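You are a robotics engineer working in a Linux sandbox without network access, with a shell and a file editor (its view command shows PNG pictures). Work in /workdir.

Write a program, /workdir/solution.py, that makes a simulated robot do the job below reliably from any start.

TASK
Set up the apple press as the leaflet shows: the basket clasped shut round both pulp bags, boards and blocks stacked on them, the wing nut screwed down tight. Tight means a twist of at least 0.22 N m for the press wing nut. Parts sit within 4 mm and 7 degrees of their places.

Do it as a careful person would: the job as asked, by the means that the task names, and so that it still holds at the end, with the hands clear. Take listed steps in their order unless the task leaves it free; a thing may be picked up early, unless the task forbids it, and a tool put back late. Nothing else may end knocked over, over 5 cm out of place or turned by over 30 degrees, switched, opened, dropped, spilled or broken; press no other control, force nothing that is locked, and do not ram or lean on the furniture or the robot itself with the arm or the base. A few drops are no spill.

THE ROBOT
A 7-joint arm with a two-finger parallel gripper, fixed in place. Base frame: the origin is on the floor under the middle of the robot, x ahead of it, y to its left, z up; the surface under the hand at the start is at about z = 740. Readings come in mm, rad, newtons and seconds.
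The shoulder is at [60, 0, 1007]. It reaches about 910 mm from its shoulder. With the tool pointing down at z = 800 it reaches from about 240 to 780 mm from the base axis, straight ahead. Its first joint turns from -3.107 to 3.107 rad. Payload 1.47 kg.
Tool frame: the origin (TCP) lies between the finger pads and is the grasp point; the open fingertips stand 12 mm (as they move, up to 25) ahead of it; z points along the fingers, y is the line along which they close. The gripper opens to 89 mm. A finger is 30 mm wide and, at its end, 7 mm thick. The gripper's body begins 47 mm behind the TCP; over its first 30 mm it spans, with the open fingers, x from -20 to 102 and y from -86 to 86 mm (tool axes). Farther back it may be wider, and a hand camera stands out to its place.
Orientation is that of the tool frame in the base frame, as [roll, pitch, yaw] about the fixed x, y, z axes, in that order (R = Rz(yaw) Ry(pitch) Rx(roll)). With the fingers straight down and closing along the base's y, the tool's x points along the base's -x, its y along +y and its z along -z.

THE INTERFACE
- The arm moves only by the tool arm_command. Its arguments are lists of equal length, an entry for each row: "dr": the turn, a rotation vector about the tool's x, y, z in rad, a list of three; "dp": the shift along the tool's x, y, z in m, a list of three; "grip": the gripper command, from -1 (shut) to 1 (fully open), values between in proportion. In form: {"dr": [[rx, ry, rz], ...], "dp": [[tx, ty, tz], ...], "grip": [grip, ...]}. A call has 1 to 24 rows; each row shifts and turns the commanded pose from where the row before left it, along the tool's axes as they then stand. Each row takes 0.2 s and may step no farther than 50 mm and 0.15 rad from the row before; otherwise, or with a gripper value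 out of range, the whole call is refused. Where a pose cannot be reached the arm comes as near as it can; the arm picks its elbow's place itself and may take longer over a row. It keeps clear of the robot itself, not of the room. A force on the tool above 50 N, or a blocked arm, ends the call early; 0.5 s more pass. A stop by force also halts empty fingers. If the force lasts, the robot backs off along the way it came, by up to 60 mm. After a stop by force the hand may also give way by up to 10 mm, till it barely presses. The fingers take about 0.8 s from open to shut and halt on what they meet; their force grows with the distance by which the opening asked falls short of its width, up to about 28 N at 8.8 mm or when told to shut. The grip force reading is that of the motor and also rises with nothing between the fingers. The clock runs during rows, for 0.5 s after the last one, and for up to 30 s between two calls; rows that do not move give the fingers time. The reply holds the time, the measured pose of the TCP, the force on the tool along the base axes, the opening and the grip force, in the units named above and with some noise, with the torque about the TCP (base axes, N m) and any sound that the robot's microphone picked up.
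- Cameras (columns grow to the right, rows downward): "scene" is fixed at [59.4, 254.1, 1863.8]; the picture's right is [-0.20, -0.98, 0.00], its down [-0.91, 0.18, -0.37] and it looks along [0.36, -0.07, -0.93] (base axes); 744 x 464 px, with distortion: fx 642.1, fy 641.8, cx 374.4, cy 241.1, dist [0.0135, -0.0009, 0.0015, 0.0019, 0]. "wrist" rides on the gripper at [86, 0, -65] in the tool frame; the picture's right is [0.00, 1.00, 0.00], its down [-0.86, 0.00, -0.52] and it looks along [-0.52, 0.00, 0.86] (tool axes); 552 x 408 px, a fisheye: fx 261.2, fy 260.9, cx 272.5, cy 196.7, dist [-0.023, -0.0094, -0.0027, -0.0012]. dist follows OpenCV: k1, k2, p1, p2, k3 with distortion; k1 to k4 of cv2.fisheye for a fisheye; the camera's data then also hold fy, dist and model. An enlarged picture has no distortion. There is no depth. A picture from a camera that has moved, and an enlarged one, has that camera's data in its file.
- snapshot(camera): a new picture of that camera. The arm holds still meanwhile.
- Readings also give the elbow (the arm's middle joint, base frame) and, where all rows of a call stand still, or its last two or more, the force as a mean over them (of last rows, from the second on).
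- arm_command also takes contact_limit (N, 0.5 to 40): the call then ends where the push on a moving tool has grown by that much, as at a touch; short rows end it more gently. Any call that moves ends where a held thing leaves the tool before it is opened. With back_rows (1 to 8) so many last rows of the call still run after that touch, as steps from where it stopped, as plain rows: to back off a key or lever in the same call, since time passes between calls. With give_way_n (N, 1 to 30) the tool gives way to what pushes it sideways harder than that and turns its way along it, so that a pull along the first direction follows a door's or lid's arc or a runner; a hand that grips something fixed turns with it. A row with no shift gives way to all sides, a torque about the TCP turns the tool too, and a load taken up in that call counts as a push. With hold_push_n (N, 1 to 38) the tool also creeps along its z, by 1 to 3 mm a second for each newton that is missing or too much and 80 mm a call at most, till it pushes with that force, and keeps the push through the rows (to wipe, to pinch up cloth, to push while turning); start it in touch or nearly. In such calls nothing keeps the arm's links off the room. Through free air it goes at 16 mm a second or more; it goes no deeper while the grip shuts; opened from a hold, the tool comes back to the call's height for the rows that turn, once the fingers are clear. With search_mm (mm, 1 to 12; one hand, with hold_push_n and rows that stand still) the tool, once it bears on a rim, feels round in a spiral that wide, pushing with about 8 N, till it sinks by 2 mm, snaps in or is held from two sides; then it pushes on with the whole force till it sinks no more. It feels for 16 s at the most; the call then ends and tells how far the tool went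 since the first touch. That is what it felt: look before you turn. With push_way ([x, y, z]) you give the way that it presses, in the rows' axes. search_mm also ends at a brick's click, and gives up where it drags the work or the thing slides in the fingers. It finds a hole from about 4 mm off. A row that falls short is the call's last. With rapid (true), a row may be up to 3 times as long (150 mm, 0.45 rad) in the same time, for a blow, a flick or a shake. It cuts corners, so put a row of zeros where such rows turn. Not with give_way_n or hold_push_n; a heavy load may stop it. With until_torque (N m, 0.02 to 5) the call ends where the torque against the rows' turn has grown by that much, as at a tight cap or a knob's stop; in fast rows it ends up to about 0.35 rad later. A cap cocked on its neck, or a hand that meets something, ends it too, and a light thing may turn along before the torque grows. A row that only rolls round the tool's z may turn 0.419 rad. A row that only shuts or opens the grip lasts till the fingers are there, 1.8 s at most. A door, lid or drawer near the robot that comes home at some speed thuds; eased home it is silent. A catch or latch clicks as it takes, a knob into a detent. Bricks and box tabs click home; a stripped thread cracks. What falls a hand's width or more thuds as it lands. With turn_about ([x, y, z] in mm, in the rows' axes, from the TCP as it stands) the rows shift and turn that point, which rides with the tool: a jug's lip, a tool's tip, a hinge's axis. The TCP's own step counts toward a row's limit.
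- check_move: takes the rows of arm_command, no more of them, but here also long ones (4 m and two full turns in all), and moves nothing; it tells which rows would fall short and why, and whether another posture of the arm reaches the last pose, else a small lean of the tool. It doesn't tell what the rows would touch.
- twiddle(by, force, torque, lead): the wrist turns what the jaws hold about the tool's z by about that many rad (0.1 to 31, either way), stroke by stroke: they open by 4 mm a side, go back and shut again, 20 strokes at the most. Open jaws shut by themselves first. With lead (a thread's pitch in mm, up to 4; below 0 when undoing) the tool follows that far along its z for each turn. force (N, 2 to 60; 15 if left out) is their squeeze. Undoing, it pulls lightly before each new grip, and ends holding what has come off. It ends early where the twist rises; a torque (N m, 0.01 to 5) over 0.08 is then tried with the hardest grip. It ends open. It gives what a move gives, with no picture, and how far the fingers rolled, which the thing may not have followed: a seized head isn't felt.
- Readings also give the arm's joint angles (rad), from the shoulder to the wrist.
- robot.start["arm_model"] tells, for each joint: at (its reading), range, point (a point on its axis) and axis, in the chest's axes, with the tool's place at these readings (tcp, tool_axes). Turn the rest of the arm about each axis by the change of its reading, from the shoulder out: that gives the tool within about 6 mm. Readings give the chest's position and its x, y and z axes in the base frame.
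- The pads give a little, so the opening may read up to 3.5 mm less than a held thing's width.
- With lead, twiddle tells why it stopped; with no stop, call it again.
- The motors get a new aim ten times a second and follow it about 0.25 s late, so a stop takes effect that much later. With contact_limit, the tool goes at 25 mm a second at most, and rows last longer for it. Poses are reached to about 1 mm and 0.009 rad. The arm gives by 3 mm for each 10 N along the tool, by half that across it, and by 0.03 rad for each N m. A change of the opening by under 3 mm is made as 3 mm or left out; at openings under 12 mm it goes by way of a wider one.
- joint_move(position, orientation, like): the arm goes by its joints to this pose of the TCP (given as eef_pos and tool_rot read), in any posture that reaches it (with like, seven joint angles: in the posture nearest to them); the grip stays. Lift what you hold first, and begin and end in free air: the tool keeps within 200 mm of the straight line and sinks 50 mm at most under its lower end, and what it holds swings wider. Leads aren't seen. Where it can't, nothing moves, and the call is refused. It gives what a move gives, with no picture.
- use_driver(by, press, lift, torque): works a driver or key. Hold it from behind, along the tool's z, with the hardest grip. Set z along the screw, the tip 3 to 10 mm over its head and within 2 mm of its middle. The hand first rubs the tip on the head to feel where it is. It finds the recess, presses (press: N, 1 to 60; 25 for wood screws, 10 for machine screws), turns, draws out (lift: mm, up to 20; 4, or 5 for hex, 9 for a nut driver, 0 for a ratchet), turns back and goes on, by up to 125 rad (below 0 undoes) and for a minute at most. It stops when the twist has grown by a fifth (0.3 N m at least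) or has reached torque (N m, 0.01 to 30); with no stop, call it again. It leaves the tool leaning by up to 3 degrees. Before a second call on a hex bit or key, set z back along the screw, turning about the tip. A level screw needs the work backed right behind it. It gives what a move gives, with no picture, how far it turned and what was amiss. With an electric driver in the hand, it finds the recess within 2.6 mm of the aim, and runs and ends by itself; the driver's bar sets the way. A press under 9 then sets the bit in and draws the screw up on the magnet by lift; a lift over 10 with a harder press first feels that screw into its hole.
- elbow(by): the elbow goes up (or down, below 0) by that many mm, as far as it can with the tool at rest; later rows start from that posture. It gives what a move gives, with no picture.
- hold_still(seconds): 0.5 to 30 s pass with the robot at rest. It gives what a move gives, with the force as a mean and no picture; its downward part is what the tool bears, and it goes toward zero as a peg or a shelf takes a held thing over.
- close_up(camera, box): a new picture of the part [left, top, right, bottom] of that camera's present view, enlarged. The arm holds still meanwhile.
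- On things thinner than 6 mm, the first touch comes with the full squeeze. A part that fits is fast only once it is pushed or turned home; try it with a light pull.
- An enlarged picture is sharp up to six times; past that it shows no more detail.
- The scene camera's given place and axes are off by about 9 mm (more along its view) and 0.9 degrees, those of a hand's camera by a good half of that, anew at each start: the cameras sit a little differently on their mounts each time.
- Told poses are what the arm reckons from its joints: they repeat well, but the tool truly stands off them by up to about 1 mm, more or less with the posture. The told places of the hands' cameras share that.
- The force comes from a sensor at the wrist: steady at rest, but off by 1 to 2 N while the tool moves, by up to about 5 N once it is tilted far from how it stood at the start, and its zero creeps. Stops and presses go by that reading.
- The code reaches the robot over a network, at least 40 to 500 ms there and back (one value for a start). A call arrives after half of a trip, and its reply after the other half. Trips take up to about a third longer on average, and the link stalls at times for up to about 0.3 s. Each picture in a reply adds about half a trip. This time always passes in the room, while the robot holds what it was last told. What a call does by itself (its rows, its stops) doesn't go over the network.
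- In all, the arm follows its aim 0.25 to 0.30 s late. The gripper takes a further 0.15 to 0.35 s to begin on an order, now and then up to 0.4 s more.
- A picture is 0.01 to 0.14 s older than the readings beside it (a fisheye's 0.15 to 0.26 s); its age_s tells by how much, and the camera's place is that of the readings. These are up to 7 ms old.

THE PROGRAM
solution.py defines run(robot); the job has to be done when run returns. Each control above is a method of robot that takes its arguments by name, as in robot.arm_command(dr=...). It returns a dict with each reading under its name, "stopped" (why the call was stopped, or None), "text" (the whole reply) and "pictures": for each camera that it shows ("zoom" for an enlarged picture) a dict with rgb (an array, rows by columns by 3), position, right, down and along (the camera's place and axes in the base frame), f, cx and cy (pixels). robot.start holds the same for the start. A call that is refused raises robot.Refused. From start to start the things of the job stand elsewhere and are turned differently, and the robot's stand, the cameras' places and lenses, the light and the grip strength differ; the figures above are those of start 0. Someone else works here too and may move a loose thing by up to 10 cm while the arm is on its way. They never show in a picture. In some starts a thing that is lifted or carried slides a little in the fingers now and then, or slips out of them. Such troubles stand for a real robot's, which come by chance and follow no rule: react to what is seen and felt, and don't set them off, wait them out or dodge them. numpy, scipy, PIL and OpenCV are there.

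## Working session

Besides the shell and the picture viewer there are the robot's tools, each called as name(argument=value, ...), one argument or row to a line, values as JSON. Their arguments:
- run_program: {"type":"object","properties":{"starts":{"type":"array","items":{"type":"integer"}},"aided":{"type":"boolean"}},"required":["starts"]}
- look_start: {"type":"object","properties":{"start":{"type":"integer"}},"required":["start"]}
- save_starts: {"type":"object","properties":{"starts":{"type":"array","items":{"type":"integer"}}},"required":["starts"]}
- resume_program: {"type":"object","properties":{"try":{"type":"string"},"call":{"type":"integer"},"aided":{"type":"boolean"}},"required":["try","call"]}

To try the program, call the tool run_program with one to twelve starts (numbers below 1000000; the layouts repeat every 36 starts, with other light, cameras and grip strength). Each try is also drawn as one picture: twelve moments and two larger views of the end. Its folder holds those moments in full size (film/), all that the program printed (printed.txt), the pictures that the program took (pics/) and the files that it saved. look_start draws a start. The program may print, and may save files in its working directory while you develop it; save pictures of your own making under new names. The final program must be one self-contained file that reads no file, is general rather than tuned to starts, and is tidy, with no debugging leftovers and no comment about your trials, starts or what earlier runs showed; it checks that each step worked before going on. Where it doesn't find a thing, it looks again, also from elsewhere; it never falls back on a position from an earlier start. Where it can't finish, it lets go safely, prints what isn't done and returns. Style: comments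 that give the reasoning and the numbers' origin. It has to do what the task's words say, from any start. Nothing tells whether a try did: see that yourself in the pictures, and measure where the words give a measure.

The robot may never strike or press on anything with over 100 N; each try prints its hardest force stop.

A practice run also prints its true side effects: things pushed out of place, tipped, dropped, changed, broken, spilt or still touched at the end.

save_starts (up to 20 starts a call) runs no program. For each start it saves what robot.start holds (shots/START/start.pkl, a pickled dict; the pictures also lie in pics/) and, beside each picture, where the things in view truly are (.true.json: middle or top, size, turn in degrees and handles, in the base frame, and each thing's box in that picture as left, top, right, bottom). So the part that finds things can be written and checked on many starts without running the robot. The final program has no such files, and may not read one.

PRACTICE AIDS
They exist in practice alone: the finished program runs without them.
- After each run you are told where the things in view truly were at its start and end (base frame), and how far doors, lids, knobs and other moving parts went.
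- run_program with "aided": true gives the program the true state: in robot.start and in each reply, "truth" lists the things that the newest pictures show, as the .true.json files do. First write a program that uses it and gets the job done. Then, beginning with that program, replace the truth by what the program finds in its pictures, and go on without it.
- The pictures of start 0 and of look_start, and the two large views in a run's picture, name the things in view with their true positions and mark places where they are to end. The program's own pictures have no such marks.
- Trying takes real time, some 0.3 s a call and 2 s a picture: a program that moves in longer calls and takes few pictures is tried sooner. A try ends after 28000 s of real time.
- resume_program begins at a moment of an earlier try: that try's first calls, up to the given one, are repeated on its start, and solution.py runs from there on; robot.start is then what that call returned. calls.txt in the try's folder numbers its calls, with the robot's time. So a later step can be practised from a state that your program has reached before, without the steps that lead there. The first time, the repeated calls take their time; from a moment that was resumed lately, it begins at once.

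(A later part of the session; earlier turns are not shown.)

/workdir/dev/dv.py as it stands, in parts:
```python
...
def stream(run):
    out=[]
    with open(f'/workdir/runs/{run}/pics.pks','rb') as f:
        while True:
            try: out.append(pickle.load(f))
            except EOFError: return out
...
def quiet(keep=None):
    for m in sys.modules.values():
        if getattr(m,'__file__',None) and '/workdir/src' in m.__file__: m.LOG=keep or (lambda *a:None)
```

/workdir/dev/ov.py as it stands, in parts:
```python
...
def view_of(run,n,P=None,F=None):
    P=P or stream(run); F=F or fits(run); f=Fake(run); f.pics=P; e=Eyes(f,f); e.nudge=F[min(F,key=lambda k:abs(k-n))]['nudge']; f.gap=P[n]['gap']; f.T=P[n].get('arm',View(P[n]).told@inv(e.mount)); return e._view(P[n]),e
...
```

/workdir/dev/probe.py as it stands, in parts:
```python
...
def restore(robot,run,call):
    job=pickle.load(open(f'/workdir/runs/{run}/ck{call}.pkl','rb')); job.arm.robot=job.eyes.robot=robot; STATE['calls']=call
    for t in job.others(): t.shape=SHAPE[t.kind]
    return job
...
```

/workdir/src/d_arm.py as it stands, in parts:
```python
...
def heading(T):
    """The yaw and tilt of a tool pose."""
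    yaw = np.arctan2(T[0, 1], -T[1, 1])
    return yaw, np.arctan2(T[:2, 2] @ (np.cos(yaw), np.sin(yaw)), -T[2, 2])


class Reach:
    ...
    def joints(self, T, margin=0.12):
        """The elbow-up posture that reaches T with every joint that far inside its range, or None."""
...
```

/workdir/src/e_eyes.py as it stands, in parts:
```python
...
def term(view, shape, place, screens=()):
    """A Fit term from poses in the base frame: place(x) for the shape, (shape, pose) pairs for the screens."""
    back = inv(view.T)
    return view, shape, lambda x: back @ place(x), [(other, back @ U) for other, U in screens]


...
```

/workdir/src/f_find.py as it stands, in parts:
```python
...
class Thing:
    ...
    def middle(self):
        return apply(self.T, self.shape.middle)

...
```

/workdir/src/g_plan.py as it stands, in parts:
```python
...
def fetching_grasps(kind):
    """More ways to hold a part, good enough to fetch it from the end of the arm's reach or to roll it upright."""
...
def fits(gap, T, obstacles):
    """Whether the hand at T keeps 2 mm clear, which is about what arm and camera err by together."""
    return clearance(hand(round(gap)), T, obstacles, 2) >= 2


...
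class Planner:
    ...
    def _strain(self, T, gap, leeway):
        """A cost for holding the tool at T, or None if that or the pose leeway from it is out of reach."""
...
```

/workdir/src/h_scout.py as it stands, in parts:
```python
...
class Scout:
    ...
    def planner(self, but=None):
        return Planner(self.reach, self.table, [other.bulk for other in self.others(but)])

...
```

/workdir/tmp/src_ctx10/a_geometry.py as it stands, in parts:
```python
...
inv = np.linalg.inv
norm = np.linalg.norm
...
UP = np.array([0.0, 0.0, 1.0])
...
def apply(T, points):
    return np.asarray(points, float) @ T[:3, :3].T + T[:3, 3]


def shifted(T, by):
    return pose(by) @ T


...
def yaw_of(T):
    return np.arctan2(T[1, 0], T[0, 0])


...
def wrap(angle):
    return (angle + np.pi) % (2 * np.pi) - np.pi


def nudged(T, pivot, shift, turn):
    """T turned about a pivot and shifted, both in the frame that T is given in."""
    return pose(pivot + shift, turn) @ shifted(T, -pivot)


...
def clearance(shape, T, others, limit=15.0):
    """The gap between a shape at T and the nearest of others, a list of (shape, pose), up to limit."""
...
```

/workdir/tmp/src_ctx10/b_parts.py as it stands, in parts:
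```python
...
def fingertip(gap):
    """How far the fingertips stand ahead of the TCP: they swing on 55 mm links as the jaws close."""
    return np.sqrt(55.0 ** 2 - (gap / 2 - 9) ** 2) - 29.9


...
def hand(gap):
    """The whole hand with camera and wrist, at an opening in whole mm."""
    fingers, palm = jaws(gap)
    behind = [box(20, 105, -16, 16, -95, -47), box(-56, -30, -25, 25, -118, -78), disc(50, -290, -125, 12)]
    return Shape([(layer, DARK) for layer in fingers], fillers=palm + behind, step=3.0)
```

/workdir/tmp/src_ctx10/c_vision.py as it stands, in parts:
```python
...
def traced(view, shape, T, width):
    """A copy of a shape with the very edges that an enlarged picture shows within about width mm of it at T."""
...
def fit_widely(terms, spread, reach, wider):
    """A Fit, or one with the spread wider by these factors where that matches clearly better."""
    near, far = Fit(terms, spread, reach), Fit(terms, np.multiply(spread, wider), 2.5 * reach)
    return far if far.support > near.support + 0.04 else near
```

```bash
cd /workdir; python dev/ev.py $(cd runs; ls -d 045*) | sed 's/ss s* *[-0-9. ]* \([-0-9.]* [-0-9.]* (\)/ ..\1/; s/([-0-9,]*d s0\.[4-9])/ok/g; s/ hh ok//g; s/ ok//g' | tr '\n' ' ' | sed 's/045_/\n045_/g' | cut -c1-900; echo; tail -12 runs/045_start38/log.txt | cut -c1-150
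```

```text
045_start37 PAN PAN PAN |basket hh h RIM7 h |basket |clasp |clasp h  FETCH bag |bag nudge-bag |bag LOST pan |bag h nudge-clasp |board h H(2,-0,1d s0.85) h |board SLIP board LOST board |board  |block |block |block |block SLIP block LOST block |block  |plate |nut LOST nut |nut hh sssssssss ..0.45 0.38 
045_start38 PAN PAN PAN |basket LOST pan |basket |basket |clasp Hok h |clasp H(1,0,-3d s0.63) h  |bag nudge-bag |bag SLIP bag LOST bag |bag nudge-bag |board |board  |block SLIP block LOST block |block |block LOST block |block  FETCH drag |block 
045_start42 PAN PAN PAN |basket |basket hh RIM7 h |clasp H(0,-0,-2d s0.62) h |clasp H(1,-0,-2d s0.64) h  |bag nudge-bag |bag nudge-bag nudge-bag nudge-bag |board hh RIM5 h RIM7 h RIM5 hh RIM5 h RIM7 h RIM6 hh RIM7 hh RIM6 hh RIM6 LOST board |board hh RIM5 h |board  |block |block |block |block  |plate |nut hh sssssssss ..0.38 0.37 
045_start43 PAN PAN PAN |basket H(0,1,4d s0.55) H(0,1,4d s0.55) h |basket |clasp |clasp H(2,1,-3d s0.66) h  |bag nudge-bag |bag hh h nudge-bag nudge-clasp nudge-clasp |board |board  |block |block |block LOST pan |block SLIP block LOST block |block h H(0,9,-9d s0.69) h |block  |plate H(-0,5,-0d s0.71) H(-0,5,-0d s0.68) h |nut hh sssssssss ..0.59 0.65 
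045_start46 PAN PAN PAN |basket hh h RIM7 h |basket hh h |clasp H(1,0,-3d s0.61) h |clasp  |bag nudge-bag |bag nudge-bag |board |board nudge-board  |block |block |block |block  |plate |nut H(-2,2,-3d s0.59) h H(1,2,0d s0.71) sssssssss ..0.41 0.38 
045_start47 PAN PAN PAN |basket hh RIM6 h |basket |clasp H(2,-0,-3d s0.66) h |clasp H(2,-0,-3d s0.59) h  |bag nudge-bag  FETCH bag sight c0.04 s0.08 LOST bag  FETCH bag sight c0.27 s0.39 LOST bag  FETCH bag sight c0.27 s0.4 LOST bag  FETCH bag sight c0.24 s0.44 LOST bag  FETCH bag sight c0.26 s0.48 |bag nudge-clasp |board |board hh RIM5 h  |block Hok H(1,1,4d s0.84) H(1,1,4d s0.83) |block |block |block  |plate |nut hh sssssssss ..0.36 0.39 
045_start48 PAN PAN PAN PAN |basket |basket |clasp |clasp H(2,1,-3d s0.69) h  |bag nudge-bag |bag SLIP bag LOST bag |bag nudge-bag |board hh RIM5 h RIM4 h RIM5 hh RIM5 nudge-board nudge-board nudge-board |board  |block H(0,1,-3d s0.86) H(-0,1,-3d s0.85) h |block |block |block  |plate |nut hh sssssssss ..0.36 0.45 
045_start49 PAN PAN PAN |basket |basket sight c0.0 s0.04 LOST basket |basket |clasp |clasp  |bag nudge-bag nudge-bag nudge-bag nudge-bag |bag nudge-bag nudge-bag |board |board  |block |block |block hh H(4,7,-10d s0.59) h |block  |plate hh RIM26 h RIM28 |nut SLIP nut LOST nut |nut hh sssssssss ..0.39 0.43 
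045_start54 PAN PAN PAN |basket |basket |clasp H(2,2,-2d s0.62) h |clasp  FETCH bag |bag nudge-bag nudge-bag  FETCH bag |bag nudge-bag |board |board  |block |block |block |block H(-0,1,-5d s0.81) H(-0,1,-5d s0.81) h  |plate hh RIM27 h RIM28 |nut hh sssssssss ..0.37 0.38 
045_start75 PAN PAN PAN |basket |basket |clasp H(1,-0,-3d s0.61) h |clasp  |bag SLIP bag LOST bag |bag hh nudge-bag nudge-bag nudge-bag nudge-bag |bag nudge-bag nudge-clasp nudge-clasp |board |board SLIP board LOST board |board  |block |block |block SLIP block LOST block |block |block  |plate |nut hh sssssssss ..0.39 0.36 

    #145 err block [-0.3 -0.8 -0.7] y0.0 lean 0.6/0 pan [ 0.6 -0.5 -0.1] y-0.4 lean 0.0/0
    1214.4 [482.9 -10.3 950.1] F [-0.3  0.5 -0.5] T [-10.  -6.   1.] gap 24.0 q3,7 [-0.4 -1.5]  
    1217.4 [483.3 -10.4 937.3] F [-0.5  0.7  0.6] T [-6. -8.  2.] gap 24.0 q3,7 [-0.4 -1.5] stopped in row 12: the force on the tool changed by as muc
  lowered [ 0.6  0.5 -0.3] drop 0.0 True
    1219.1 [483.3 -10.4 937.3] F [-0.3  0.7 -0.1] T [-10.  -5.   1.] gap 30.1 q3,7 [-0.4 -1.5]  
    1220.9 [483.3 -10.6 967.3] F [-0.6  0.4 -0.4] T [-8. -9.  0.] gap 30.1 q3,7 [-0.4 -1.4]  
    1224.0 [ 499.9  -51.  1032.6] F [-0.5  0.7  0. ] T [-10.  -5.  -2.] gap 30.1 q3,7 [-0.6 -1.8]  
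  press [505.3  13.5 739.8] [-0.3  0.7  0.2 -0.1] 0.66 n1463
  seated [ 1.1  0.4  0.6  0.7  0.5 -0.1] 0.61 n694
    #147 err block [ 0.4 -0.5 -0.1] y0.6 lean 0.8/0 pan [ 0.3  0.2 -0.2] y-0.4 lean 0.0/0
checkpoint 451
    1231.9 [ 386.7  -37.5 1099.7] F [-0.6  0.7  0.1] T [-9. -2. -1.] gap 30.1 q3,7 [-0.  0.]  
```

```bash
cd /workdir && awk '/^== block/{f=1} f' runs/045_start38/log.txt | grep "==\|LOST\|SLIP\|found\|passed\|checkpoint\|sight" | cut -c1-150; cd dev; cat > t42.py <<'E'
from dv import *
import i_job,probe
from i_job import *
quiet(print)
job=probe.restore(None,'045_start38',451)
print([(t.kind,t.middle.round()) for t in job.loose])
th=[t for t in job.loose if t.kind=='block'][0]; print(th.T)
pl=job.planner(th)
for g in fetching_grasps('block'):
    if g.width<80: continue
    take=th.T@g.skew@g.T; st=pl._strain(take,g.width,LIFT*UP)
    if take[2,2]<-0.3:
        room=[round(clearance(hand(round(gap)), shifted(take, up * UP), pl.obstacles, 12),1) for gap, up in ((g.width, 0), (g.opening, 0), (g.opening, 20), (g.opening, 45))]
        print(np.degrees(heading(take)).round(),st,np.array(room),round(apply(take,hand(round(g.width)).corners)[:,2].min()-job.table,1),job.reach.joints(take,-1))
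print(job.reach.range)
E
OMP_NUM_THREADS=1 python t42.py
```

```text
== block cost 1.1 drop 0 [97.8 -0. ] [-4.4 -0. ] [-26.   0.  33.]
sight block [363.7 -84.7 749.1] [-2.9  1.1  0. ] 0.87 0.63
sight block [364.6 -86.5 749.1] [ 0.9 -1.8  0. ] 0.97 0.72
SLIP block [393.   14.  867.6]
LOST block Lost(<f_find.Thing object at 0x7f779f6c5dd0>)
  found block [285.8  34.8 749.1] 81 lean 0 [61.  50.5] 0.96
checkpoint 346
== block cost 1.1 drop 0 [ 8.3 -0. ] [-4.4  0. ] [26. -0. 33.]
sight block [ 575.8 -146.2  749.1] [-0.3  1.2  0. ] 0.96 0.74
sight block [ 573.6 -146.7  749.1] [-2.3 -0.6  0. ] 0.98 0.75
checkpoint 369
== block cost 1.4 drop 3 [-98.9   8. ] [-4.3  8. ] [29.5 -0.  32.8]
sight block [288.7  32.5 751.6] [ 2.9 -2.3  2.5] 0.96 0.67
LOST block Lost(<f_find.Thing object at 0x7f779c979b50>)
checkpoint 380
== block cost 1.3 drop 2 [-69.4  -0. ] [-4.3 -0. ] [26. -0. 33.]
sight block [ 460.1 -345.2  749.1] [-1.2 -0.2  0. ] 0.90 0.71
sight block [ 458.5 -342.7  749.1] [-1.6  2.5  0. ] 0.98 0.79
checkpoint 404
== fetch drag block [ 0. 70.  0.] 20 cost 0.6 [60. 32.] [-32.7  -1.3  47.1]
sight block [387.   46.8 749.1] [-0.4  0.3  0. ] 0.94 0.72
sight block [386.8  45.9 749.1] [-0.2 -1.   0. ] 0.94 0.59
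  found block [386.8 116.6 749.1] 1 lean 0 [90.2 54.7] 1.28
checkpoint 428
== block cost 1.1 drop 0 [0.7 0. ] [85.7  0. ] [-26.   0.  33.]
sight block [387.2 116.9 749.1] [0.4 0.3 0. ] 0.94 0.73
sight block [384.9 116.6 749.1] [-2.3 -0.3  0. ] 0.98 0.79
checkpoint 451
[('holder', array([ 577., -394.,  752.])), ('plate', array([ 461., -228.,  748.])), ('nut', array([ 392., -395.,  752.])), ('block', array([289.,  35., 752.]))]
[[  0.2  -0.    1.  279.9]
 [  1.    0.   -0.2  36.5]
 [  0.    1.    0.  751.6]
 [  0.    0.    0.    1. ]]
[171.  55.] None [-47.  -47.  -46.8 -45.1] 2.7 [ 0.   0.5  0.   2.2  0.1  1.4 -3.1]
[171.  45.] None [-38.1 -38.1 -26.1  -9. ] 4.9 [ 0.   0.3  0.   2.4  0.1  1.2 -3.1]
[171.  35.] None [ 3.2  3.2 11.  12. ] 7.1 [ 0.   0.2  0.   2.5  0.1  1.  -3. ]
[171. -35.] None [12 12 12 12] 4.3 [ 0.2 -1.5  0.   3.7 -0.6  0.4 -2.3]
[171. -45.] None [12 12 12 12] -16.9 [ 0.4 -0.4  0.   3.3 -2.4  0.6 -0.3]
[171. -55.] None [12 12 12 12] -37.2 [ 0.1 -1.4  0.   3.7 -2.   0.2 -1. ]
[ -9. -55.] None [-47.  -47.  -46.8 -45.1] -37.2 [0.  0.5 0.  2.2 0.1 1.4 0.1]
[ -9. -45.] None [-38.1 -38.1 -26.1 -15.2] -16.9 [0.  0.3 0.  2.4 0.1 1.2 0.1]
[ -9. -35.] 1.119469017716153 [-15.6 -15.6 -15.3  -1.9] 4.3 [0.  0.2 0.  2.5 0.1 1.  0.1]
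[-9. 35.] None [12 12 12 12] 7.1 [ 0.2 -1.5  0.   3.7 -0.6  0.4  0.9]
[-9. 45.] None [12 12 12 12] 4.9 [ 0.4 -0.4  0.   3.3 -2.4  0.6  2.9]
[-9. 55.] None [12 12 12 12] 2.7 [ 0.1 -1.4  0.   3.7 -2.   0.2  2.1]
[[-3.1  3.1]
 [-2.   2.1]
 [-3.1  3.1]
 [-0.1  3.2]
 [-3.1  3.1]
 [-1.7  3.1]
 [-3.1  3.1]]
```

```bash
cd /workdir && for r in 42 48; do awk '/^== board/{f=1} /^== block/{f=0} f' runs/045_start$r/log.txt | grep -B1 "lowered" | grep -v "^--" | paste - - | awk '{$1=$1};1' | sed 's/gap.*lowered/lowered/' | cut -c1-130 > tmp/x$r; awk '/^== board/{f=1} /^== block/{f=0} f' runs/045_start$r/log.txt | grep "== \|lowered\|err board\|seated\|nudge" | cut -c1-120 | head -36; done
```

```text
== board cost 0.9 drop 3 [113.7   8. ] [132.7   8. ] [28.3 30.  29.3]
    #80 err board [-0.6  1.9  0. ] y-0.1 lean 0.0/0
    #81 err board [ 1.1 -0.   0. ] y-0.5 lean 0.0/0
    #82 err board [ 0.6 -0.4  0. ] y-0.9 lean 0.1/0
    #84 err board [ 1.  -1.4  0.3] y-0.3 lean 0.4/0 pan [ 1.  -0.4 -0.5] y-0.4 lean 0.0/0
    #85 err board [ 1.5 -0.1  0.1] y-0.3 lean 1.1/1 pan [ 0.7 -0.2 -0.5] y-0.3 lean 0.0/0
  lowered [-0.1  0.4  5.1] drop 0 True
    #86 err board [ 1.2 -0.9  0.9] y-0.3 lean 0.3/0 pan [ 0.7  0.  -0.8] y-0.4 lean 0.0/0
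  lowered [-0.4  0.2  7. ] drop 0 True
    #87 err board [ 0.5 -0.3  0.8] y0.0 lean 0.2/0 pan [ 0.7  0.2 -0.4] y-0.3 lean 0.0/0
  lowered [ 0.3 -0.2  4.7] drop 0 True
    #88 err board [ 0.5 -0.9 -0.1] y-0.1 lean 1.2/2 pan [ 0.8  0.  -0.6] y-0.4 lean 0.0/0
    #89 err board [ 1.1 -0.4  0.4] y-0.6 lean 0.4/1 pan [ 0.9  0.1 -0.7] y-0.3 lean 0.0/0
  lowered [ 0.3 -0.3  5. ] drop 0 True
    #90 err board [ 0.4 -0.2  0.6] y-0.5 lean 0.4/0 pan [ 1.1  0.  -0.7] y-0.4 lean 0.0/0
  lowered [-0.5  0.4  6.8] drop 0 True
    #91 err board [ 0.8 -1.3 -0.3] y-0.4 lean 0.2/1 pan [ 0.8 -0.2 -0.5] y-0.4 lean 0.0/0
  lowered [0.1 0.1 5.8] drop 0 True
    #92 err board [ 0.7 -0.7 -0.3] y-0.3 lean 0.4/1 pan [ 0.9 -0.  -0.6] y-0.4 lean 0.0/0
    #93 err board [ 1.2 -0.9  0.5] y-0.5 lean 0.2/1 pan [ 1.1  0.2 -0.4] y-0.4 lean 0.0/0
  lowered [ 0.6 -0.2  6.6] drop 0 True
    #94 err board [-0.  -0.7  0.4] y-0.0 lean 0.4/1 pan [ 0.8  0.  -0.7] y-0.4 lean 0.0/0
    #95 err board [ 1.1 -1.  -0.3] y0.0 lean 0.2/0 pan [ 0.8 -0.1 -0.6] y-0.3 lean 0.0/0
  lowered [ 0.1 -0.2  6.2] drop 0 True
    #96 err board [ 0.3 -1.2  0.3] y-0.3 lean 0.2/1 pan [ 0.7 -0.1 -0.6] y-0.4 lean 0.0/0
    #97 err board [ 1.  -0.7 -0. ] y0.2 lean 0.3/1 pan [ 0.7 -0.1 -0.6] y-0.3 lean 0.0/0
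  lowered [-0.5  0.7  6.3] drop 0 True
== board cost 0.9 drop 3 [113.5   8. ] [132.6   8. ] [28.3 30.  29.3]
    #101 err board [-0.9  1.2  0. ] y0.5 lean 0.0/0
    #102 err board [ 1.2 -0.3  0. ] y0.3 lean 0.0/0
    #103 err board [ 0.8 -0.4  0. ] y-0.8 lean 0.1/0
    #105 err board [ 1.  -0.7 -0.7] y-0.1 lean 0.7/0 pan [ 0.6 -0.3 -0.9] y-0.3 lean 0.0/0
    #106 err board [ 0.8 -1.4  0.4] y0.0 lean 0.5/1 pan [ 0.8  0.  -0.7] y-0.1 lean 0.0/0
  lowered [0.5 0.2 4.7] drop 0 True
    #107 err board [ 0.7 -0.4 -0.1] y0.2 lean 0.2/0 pan [ 0.8  0.1 -0.8] y-0.1 lean 0.0/0
  lowered [-0.4 -0.4  1.7] drop 0 True
== board cost 0.9 drop 3 [72. -8.] [-86.8  -8. ] [28.3 30.  29.3]
    #93 err board [-0.4  1.4 -0.8] y0.1 lean 0.0/0
    #94 err board [-0.4 -1.5 -0.8] y-0.0 lean 0.0/0
    #95 err board [-0.8 -2.  -0.8] y0.3 lean 0.1/0
    #97 err board [ 0.4  0.3 -1.2] y-3.6 lean 0.3/0 pan [-0.4  0.8 -1.1] y0.2 lean 0.0/0
    #98 err board [ 0.6  0.7 -1.6] y-4.4 lean 0.4/0 pan [-0.2  0.7 -0.7] y0.3 lean 0.0/0
  lowered [0.8 0.1 4.8] drop 0 True
    #99 err board [ 0.7  1.  -1.5] y-3.3 lean 0.5/1 pan [-0.3  0.6 -0.5] y0.3 lean 0.0/0
  lowered [ 0.1 -0.   4.3] drop 0 True
    #100 err board [ 0.7  0.6 -1.3] y-3.9 lean 0.3/0 pan [ 0.   0.6 -0.8] y0.3 lean 0.0/0
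  lowered [ 0.1 -0.5  4.6] drop 0 True
    #101 err board [ 0.3  1.4 -2. ] y-2.9 lean 1.1/1 pan [-0.1  0.6 -0.4] y0.4 lean 0.0/0
    #102 err board [ 0.5  1.6 -1.5] y-2.7 lean 0.6/1 pan [-0.1  0.6 -0.7] y0.3 lean 0.0/0
  lowered [-0.5  0.1  4.9] drop 0 True
    #103 err board [ 0.8 -0.  -0.8] y-3.5 lean 0.6/1 pan [-0.2  0.3 -0.3] y0.3 lean 0.0/0
    #104 err board [ 0. -0. -1.] y-3.7 lean 0.4/1 pan [-0.2  0.5 -0.5] y0.3 lean 0.0/0
  lowered [0.2 0.3 1.9] drop 0 True
  seated [-0.3  3.5  3.3  3.4 -0.2  3.7] 0.70 n760
    #106 err board [0.6 0.2 0.4] y-0.0 lean 3.4/4 pan [-0.1 -0.9  0. ] y0.4 lean 0.0/0
  nudge board [ 0.2 -5.9  0. ] [-60.  24.] 0
  seated [-1.2 -0.6  3.   0.6 -0.6  2.6] 0.76 n614
    #108 err board [-0.2  0.3  0.9] y0.9 lean 0.8/4 pan [ 0.  -0.7 -0.1] y0.4 lean 0.0/0
  nudge board [0.8 0.2 0. ] [120.  24.] 0
  seated [-0.  -1.8  1.4 -0.3  2.8  1.8] 0.59 n622
    #110 err board [ 0.6 -0.3 -0.6] y0.1 lean 2.8/4 pan [-0.4 -0.2  0. ] y0.4 lean 0.0/0
  nudge board [2. 2. 0.] [120.  24.] 0
  seated [ 0.3 -1.5 -0.8 -0.6 -1.   2.2] 0.55 n626
    #112 err board [-0.1 -0.7 -0.7] y-0.6 lean 1.2/0 pan [-0.4  0.2  0.1] y0.4 lean 0.0/0
== board cost 0.9 drop 3 [75.3  8. ] [93.2  8. ] [-28.3  30.   29.3]
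    #113 err board [-0.   1.3 -0.8] y0.0 lean 0.0/0
    #114 err board [ 0.4 -1.  -0.8] y-0.0 lean 0.0/0
    #115 err board [ 0.1 -1.2 -0.7] y-0.2 lean 0.1/0
    #117 err board [-0.1 -0.8 -0.4] y-0.1 lean 0.1/0 pan [-0.2 -1.  -0.1] y0.5 lean 0.0/0
    #118 err board [-0.2 -1.1 -0.2] y0.2 lean 0.2/0 pan [-0.  -0.6 -0.3] y0.4 lean 0.0/0
  lowered [-0.4 -1.1  1.8] drop 0 True
  seated [ 0.  -0.2  0.1 -1.6  0.9 -0.6] 0.74 n731
```

```bash
cd /workdir/dev && cat > t43.py <<'E'
"""bag offsets in the bag's frame: measured / true, per inspection"""
import re,glob,sys,numpy as np
num=lambda s:[float(x) for x in re.findall(r'-?\d+\.?\d*(?:e-?\d+)?',s)]
for f in sorted(sum([glob.glob(f'/workdir/runs/{p}*/log.txt') for p in sys.argv[1:]],[])):
    L=open(f).read().split('\n'); out=[]
    for i,l in enumerate(L):
        if l.startswith('== bag'):
            v=[num(x) for x in re.findall(r'\[([^\]]*)\]',l)]; yaw=np.radians(v[1][0]); gx=v[2][0]
            # tool yaw is the bag's or opposite
            out.append(f"\n  t{v[1][1]:.0f} gx{gx:.0f}"); first=True; tcp=None
        if l.startswith('  lowered') and out and out[-1].startswith('\n'): tcp=np.array(num(L[i-1])[1:3])
        if l.startswith('  press'): pan=np.array(num(l)[:2])
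        if l.startswith('  seated') and ' err bag' in L[i+1] and ' pan ' in L[i+1]:
            v=re.findall(r'\[([^\]]*)\]',L[i+1]); e=np.array(num(v[0]))-num(v[1]); s=np.array(num(l)[:6])
            R=np.array([[np.cos(yaw),np.sin(yaw)],[-np.sin(yaw),np.cos(yaw)]])
            if tcp is not None and (R@(tcp-pan))[1]<0: R=-R
            sg=np.diag([np.sign(gx),1]); m=sg@R@s[:2]; t=sg@R@(s-e)[:2]; out.append(f"({m[0]:.1f},{m[1]:.1f}|{t[0]:.1f},{t[1]:.1f} {s[5]*np.sign(gx):.0f}d)")
    print(f.split('/')[-2],' '.join(out))
E
python t43.py 045 044
```

```text
Traceback (most recent call last):
  File "/workdir/dev/t43.py", line 17, in <module>
    sg=np.diag([np.sign(gx),1]); m=sg@R@s[:2]; t=sg@R@(s-e)[:2]; out.append(f"({m[0]:.1f},{m[1]:.1f}|{t[0]:.1f},{t[1]:.1f} {s[5]*np.sign(gx):.0f}d)")
                                                       ~^~
ValueError: operands could not be broadcast together with shapes (6,) (3,) 
```

```bash
cd /workdir/dev && sed -i 's/t=sg@R@(s-e)\[:2\]/t=sg@R@(s[:3]-e)[:2]/' t43.py && python t43.py 045 044 | tr '\n' ' ' | sed 's/04[45]_/\n&/g'
```

```text
044_start44    t22 gx-34 (-1.1,-3.4|-1.0,-1.3 5d)    t8 gx-28 (2.3,0.2|3.1,0.6 -4d) (1.4,0.5|2.0,0.7 -4d) 
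045_start37    t8 gx28 (4.2,-1.1|5.0,-0.8 -2d) (-1.1,-2.1|-1.3,-1.5 -2d)    t-0 gx-25    t-0 gx-25 (1.1,-0.1|2.8,0.2 -0d) 
045_start38    t8 gx28 (2.5,-0.3|2.5,-1.1 -1d) (1.6,-1.9|1.4,-1.1 -2d)    t8 gx-28    t8 gx-28 (2.6,-0.9|3.0,0.7 0d) (1.4,-0.4|1.0,1.7 0d) 
045_start42    t8 gx-28 (2.2,-1.4|1.5,-0.8 1d) (1.5,-2.1|0.9,-1.5 1d)    t8 gx28 (3.8,-0.6|3.4,-0.3 -0d) (2.5,0.5|2.0,1.0 0d) (2.3,0.6|1.9,1.1 0d) (-1.2,1.5|-3.0,1.6 1d) 
045_start43    t8 gx28 (5.7,-2.1|4.1,-1.2 -1d) (0.3,-1.0|-0.9,0.7 -0d)    t8 gx28 (3.4,1.1|4.1,1.7 -2d) (-1.4,-0.2|0.1,0.7 -2d) 
045_start46    t8 gx-28 (2.6,-1.1|2.7,0.7 -1d) (1.0,-0.2|0.7,1.6 -1d)    t8 gx28 (2.1,-3.1|3.2,-2.3 2d) (1.4,-2.9|3.3,-2.3 2d) 
045_start47    t8 gx28 (3.9,-3.6|4.8,-2.2 -0d) (-0.5,-3.5|-0.9,-2.2 -1d)    t-8 gx-28 (0.6,0.6|2.0,0.3 -1d) 
045_start48    t8 gx-28 (3.1,-1.5|2.8,-0.0 -1d) (-0.8,-0.3|-1.3,0.7 -1d)    t8 gx28    t8 gx-28 (2.1,-1.0|2.7,0.9 -3d) (0.6,-0.9|0.6,-0.3 -2d) 
045_start49    t15 gx-31 (3.0,-0.8|3.0,0.9 0d) (1.9,-0.3|2.1,0.9 -0d) (1.8,-0.4|2.0,0.9 0d) (-2.2,0.2|-3.1,1.6 0d) (-2.5,0.3|-2.0,1.6 0d)    t8 gx-28 (4.3,-1.2|4.1,-1.1 -2d) (1.8,-1.3|1.1,-2.2 -3d) (-1.5,-2.3|-1.9,-2.4 -1d) 
045_start54    t8 gx-28 (3.0,-2.5|3.4,-1.7 0d) (1.8,-2.4|0.5,-0.9 0d) (0.6,-2.0|0.4,-0.9 0d)    t8 gx28 (3.0,-1.1|3.6,-0.5 -1d) (-0.9,-1.1|-0.4,-1.4 -1d) 
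045_start75    t8 gx28    t8 gx28 (4.0,-1.9|4.3,-1.2 -2d) (2.4,0.0|2.3,-0.4 -2d) (2.4,-1.0|2.4,-0.3 -2d) (2.3,0.0|2.3,-0.3 -1d) (0.5,0.4|0.3,0.7 -0d)    t8 gx28 (3.8,-0.2|4.6,-0.2 -2d) (0.7,-0.2|1.6,-0.3 -2d) 
```

```bash
cd /workdir/dev && cat > t44.py <<'E'
"""Hold.see with other spreads, against the truth (first measure after each take)"""
from dv import *
import i_job,ov,glob,re
from i_job import *
quiet()
num=lambda s:[float(x) for x in re.findall(r'-?\d+\.?\d*(?:e-?\d+)?',s)]
OPT=[([2,.4,2,.008,.05,.015],(3,1,3,1,3,1)),([2,.4,2,.008,.05,.015],(3,1,3,1,3,3.5)),([2,.4,2,.008,.05,.03],(3,1,3,3,3,2))]
R={}
for run in sys.argv[1:]:
    L=open(f'/workdir/runs/{run}/log.txt').read().split('\n'); P=stream(run); F=ov.fits(run); hold=None
    for i,l in enumerate(L):
        if l.startswith('  resting') and ' err ' in L[i+1]:
            n=int(L[i+1].split()[0][1:]); kind,T=F[n]['things'][-1]; v=ov.view_of(run,n,P,F)[0]; sh=SHAPE[kind]
            hold=dict(kind=kind,T=inv(v.tool)@T,outline=traced(v,sh,inv(v.T)@T,1.5 if kind=='bag' else .4),gap=v.gap); two=0
        elif l.startswith(('==','LOST')): hold=None
        elif hold and l.startswith('  press') and L[i-1].startswith('  held') and ' err ' in L[i+1]:
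            n=int(L[i+1].split()[0][1:]); kind,T=F[n]['things'][-1]; v=ov.view_of(run,n,P,F)[0]; sh=SHAPE[kind]
            vs=[v]+([ov.view_of(run,n-1,P,F)[0]] if L[i-3].startswith('  held') else [])
            e=np.array(num(re.findall(r'\[([^\]]*)\]',L[i+1])[0])); ey=float(re.findall(r' y(-?[\d.]+)',L[i+1])[0])
            scr=[(SHAPE[k] if k=='pan' else BULK[k],U) for k,U in F[n]['things'][:-1]]
            slid=lambda x:nudged(hold['T'],fingertip(hold['gap'])*UP,x[:3],x[3:]); row=[]
            for sp,w in OPT:
                fit=fit_widely([term(q,hold['outline'],lambda x,q=q:q.tool@slid(x),scr) for q in vs],sp,8,w); U=v.tool@slid(fit.x)
                d=e+apply(U,sh.middle)-apply(T,sh.middle); row+=[norm(d[:2]),(ey+np.degrees(wrap(yaw_of(U)-yaw_of(T))))*(kind not in('plate',)),fit.support]
            R.setdefault(kind,[]).append(row)
            if max(abs(row[1]),abs(row[4]),abs(row[7]))>1.6 or np.ptp(row[::3])>1: print(run,n,kind,np.round(row,2),flush=True)
            hold['T']=inv(v.tool)@T; two+=1
            if two>=2: hold=None
for k,v in R.items(): v=np.array(v); print(k,len(v),np.sqrt((v**2).mean(0)).round(2))
E
export OMP_NUM_THREADS=1; (python t44.py 045_start48 045_start42 045_start43 045_start47 042_start45 042_start37 045_start54 > ../tmp/o1 2>&1 &  python t44.py 045_start37 045_start38 045_start46 045_start49 045_start75 042_start39 042_start41 > ../tmp/o2 2>&1; wait); cat ../tmp/o1 ../tmp/o2
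```

```text
045_start48 97 board [ 0.6 -3.6  0.7  0.6 -3.6  0.7  0.7 -3.2  0.7]
045_start48 98 board [ 0.9 -4.4  0.7  0.9 -4.4  0.7  1.  -4.5  0.7]
045_start42 143 block [ 1.1 -0.   0.7  1.1 -0.   0.7  2.2 -0.   0.6]
045_start47 52 bag [2.1 1.8 0.8 2.1 1.8 0.8 2.1 1.8 0.8]
045_start47 53 bag [2.5 1.8 0.8 2.5 1.8 0.8 2.5 1.8 0.8]
042_start45 80 board [ 0.9 -4.4  0.6  0.9 -4.4  0.6  1.3 -0.3  0.7]
042_start45 81 board [ 1.6 -4.6  0.7  1.6 -4.6  0.7  1.6 -4.7  0.7]
042_start45 87 board [ 2.7 -5.   0.6  2.7 -5.   0.6  2.7 -5.   0.6]
042_start45 88 board [ 4.3 -5.2  0.6  4.3 -5.2  0.6  2.5 -4.4  0.6]
042_start37 72 bag [1.4 3.5 0.7 1.4 3.5 0.7 1.4 3.2 0.7]
042_start37 73 bag [1.9 3.  0.6 1.9 3.  0.6 1.9 2.9 0.6]
042_start37 82 bag [1.9 5.  0.7 1.9 5.  0.7 1.9 5.  0.7]
042_start37 83 bag [3.  4.8 0.7 3.  4.8 0.7 2.9 4.8 0.7]
042_start37 130 bag [ 1.7 -1.5  0.5  1.7 -1.5  0.5  2.2 -2.1  0.5]
basket 28 [0.9 0.5 0.7 0.9 0.5 0.7 0.9 0.5 0.7]
bag 34 [2.  1.7 0.7 2.  1.7 0.7 2.  1.7 0.7]
board 40 [1.5 1.8 0.8 1.5 1.8 0.8 1.4 1.6 0.8]
block 50 [1.1 0.3 0.8 1.1 0.3 0.8 1.1 0.3 0.8]
plate 12 [0.8 0.  0.7 0.8 0.  0.7 0.8 0.  0.7]
nut 12 [1.6 0.4 0.7 1.6 0.4 0.7 1.7 0.3 0.7]
045_start46 64 bag [1.6 1.8 0.8 1.6 1.8 0.8 1.6 1.8 0.8]
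045_start46 104 block [1.8 0.3 0.7 1.8 0.3 0.7 0.5 0.  0.7]
045_start46 129 block [ 1.6 -0.3  0.6 10.5  1.   0.7 10.6  1.1  0.7]
045_start49 128 block [0.2 0.5 0.6 0.2 0.5 0.6 1.2 0.4 0.5]
042_start39 114 board [ 6.9 -8.7  0.4  8.6 -3.3  0.5  6.5 -2.9  0.4]
042_start39 116 board [ 6.1 -8.2  0.4  6.1 -8.2  0.4  6.1 -8.2  0.4]
042_start39 129 board [ 0.6 -3.1  0.6  3.3 -0.8  0.7  3.2 -0.8  0.7]
042_start39 130 board [ 0.8 -3.1  0.5  0.8 -3.1  0.5  0.8 -3.   0.5]
042_start41 77 bag [2.  1.4 0.7 2.  1.4 0.7 1.4 1.8 0.7]
042_start41 104 board [1.4 3.5 0.6 1.4 3.5 0.6 1.2 2.5 0.6]
042_start41 105 board [2.3 2.9 0.6 2.3 2.9 0.6 2.3 2.8 0.6]
basket 28 [1.1 0.5 0.7 1.1 0.5 0.7 1.1 0.5 0.7]
bag 27 [1.7 0.9 0.7 1.7 0.9 0.7 1.6 0.9 0.7]
board 39 [1.8 2.2 0.8 2.1 1.8 0.8 1.9 1.7 0.8]
block 46 [1.4 0.3 0.8 2.  0.3 0.8 2.  0.3 0.8]
plate 10 [1.4 0.  0.7 1.4 0.  0.7 1.4 0.  0.7]
nut 10 [1.6 0.3 0.7 1.6 0.3 0.7 1.7 0.3 0.7]
```

```bash
cd /workdir && wc -l src/*.py && cat dev/resume.txt
```

```text
   208 src/a_geometry.py
   126 src/b_parts.py
   217 src/c_vision.py
   150 src/d_arm.py
   153 src/e_eyes.py
   249 src/f_find.py
   271 src/g_plan.py
   273 src/h_scout.py
   626 src/i_job.py
  2273 total
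```

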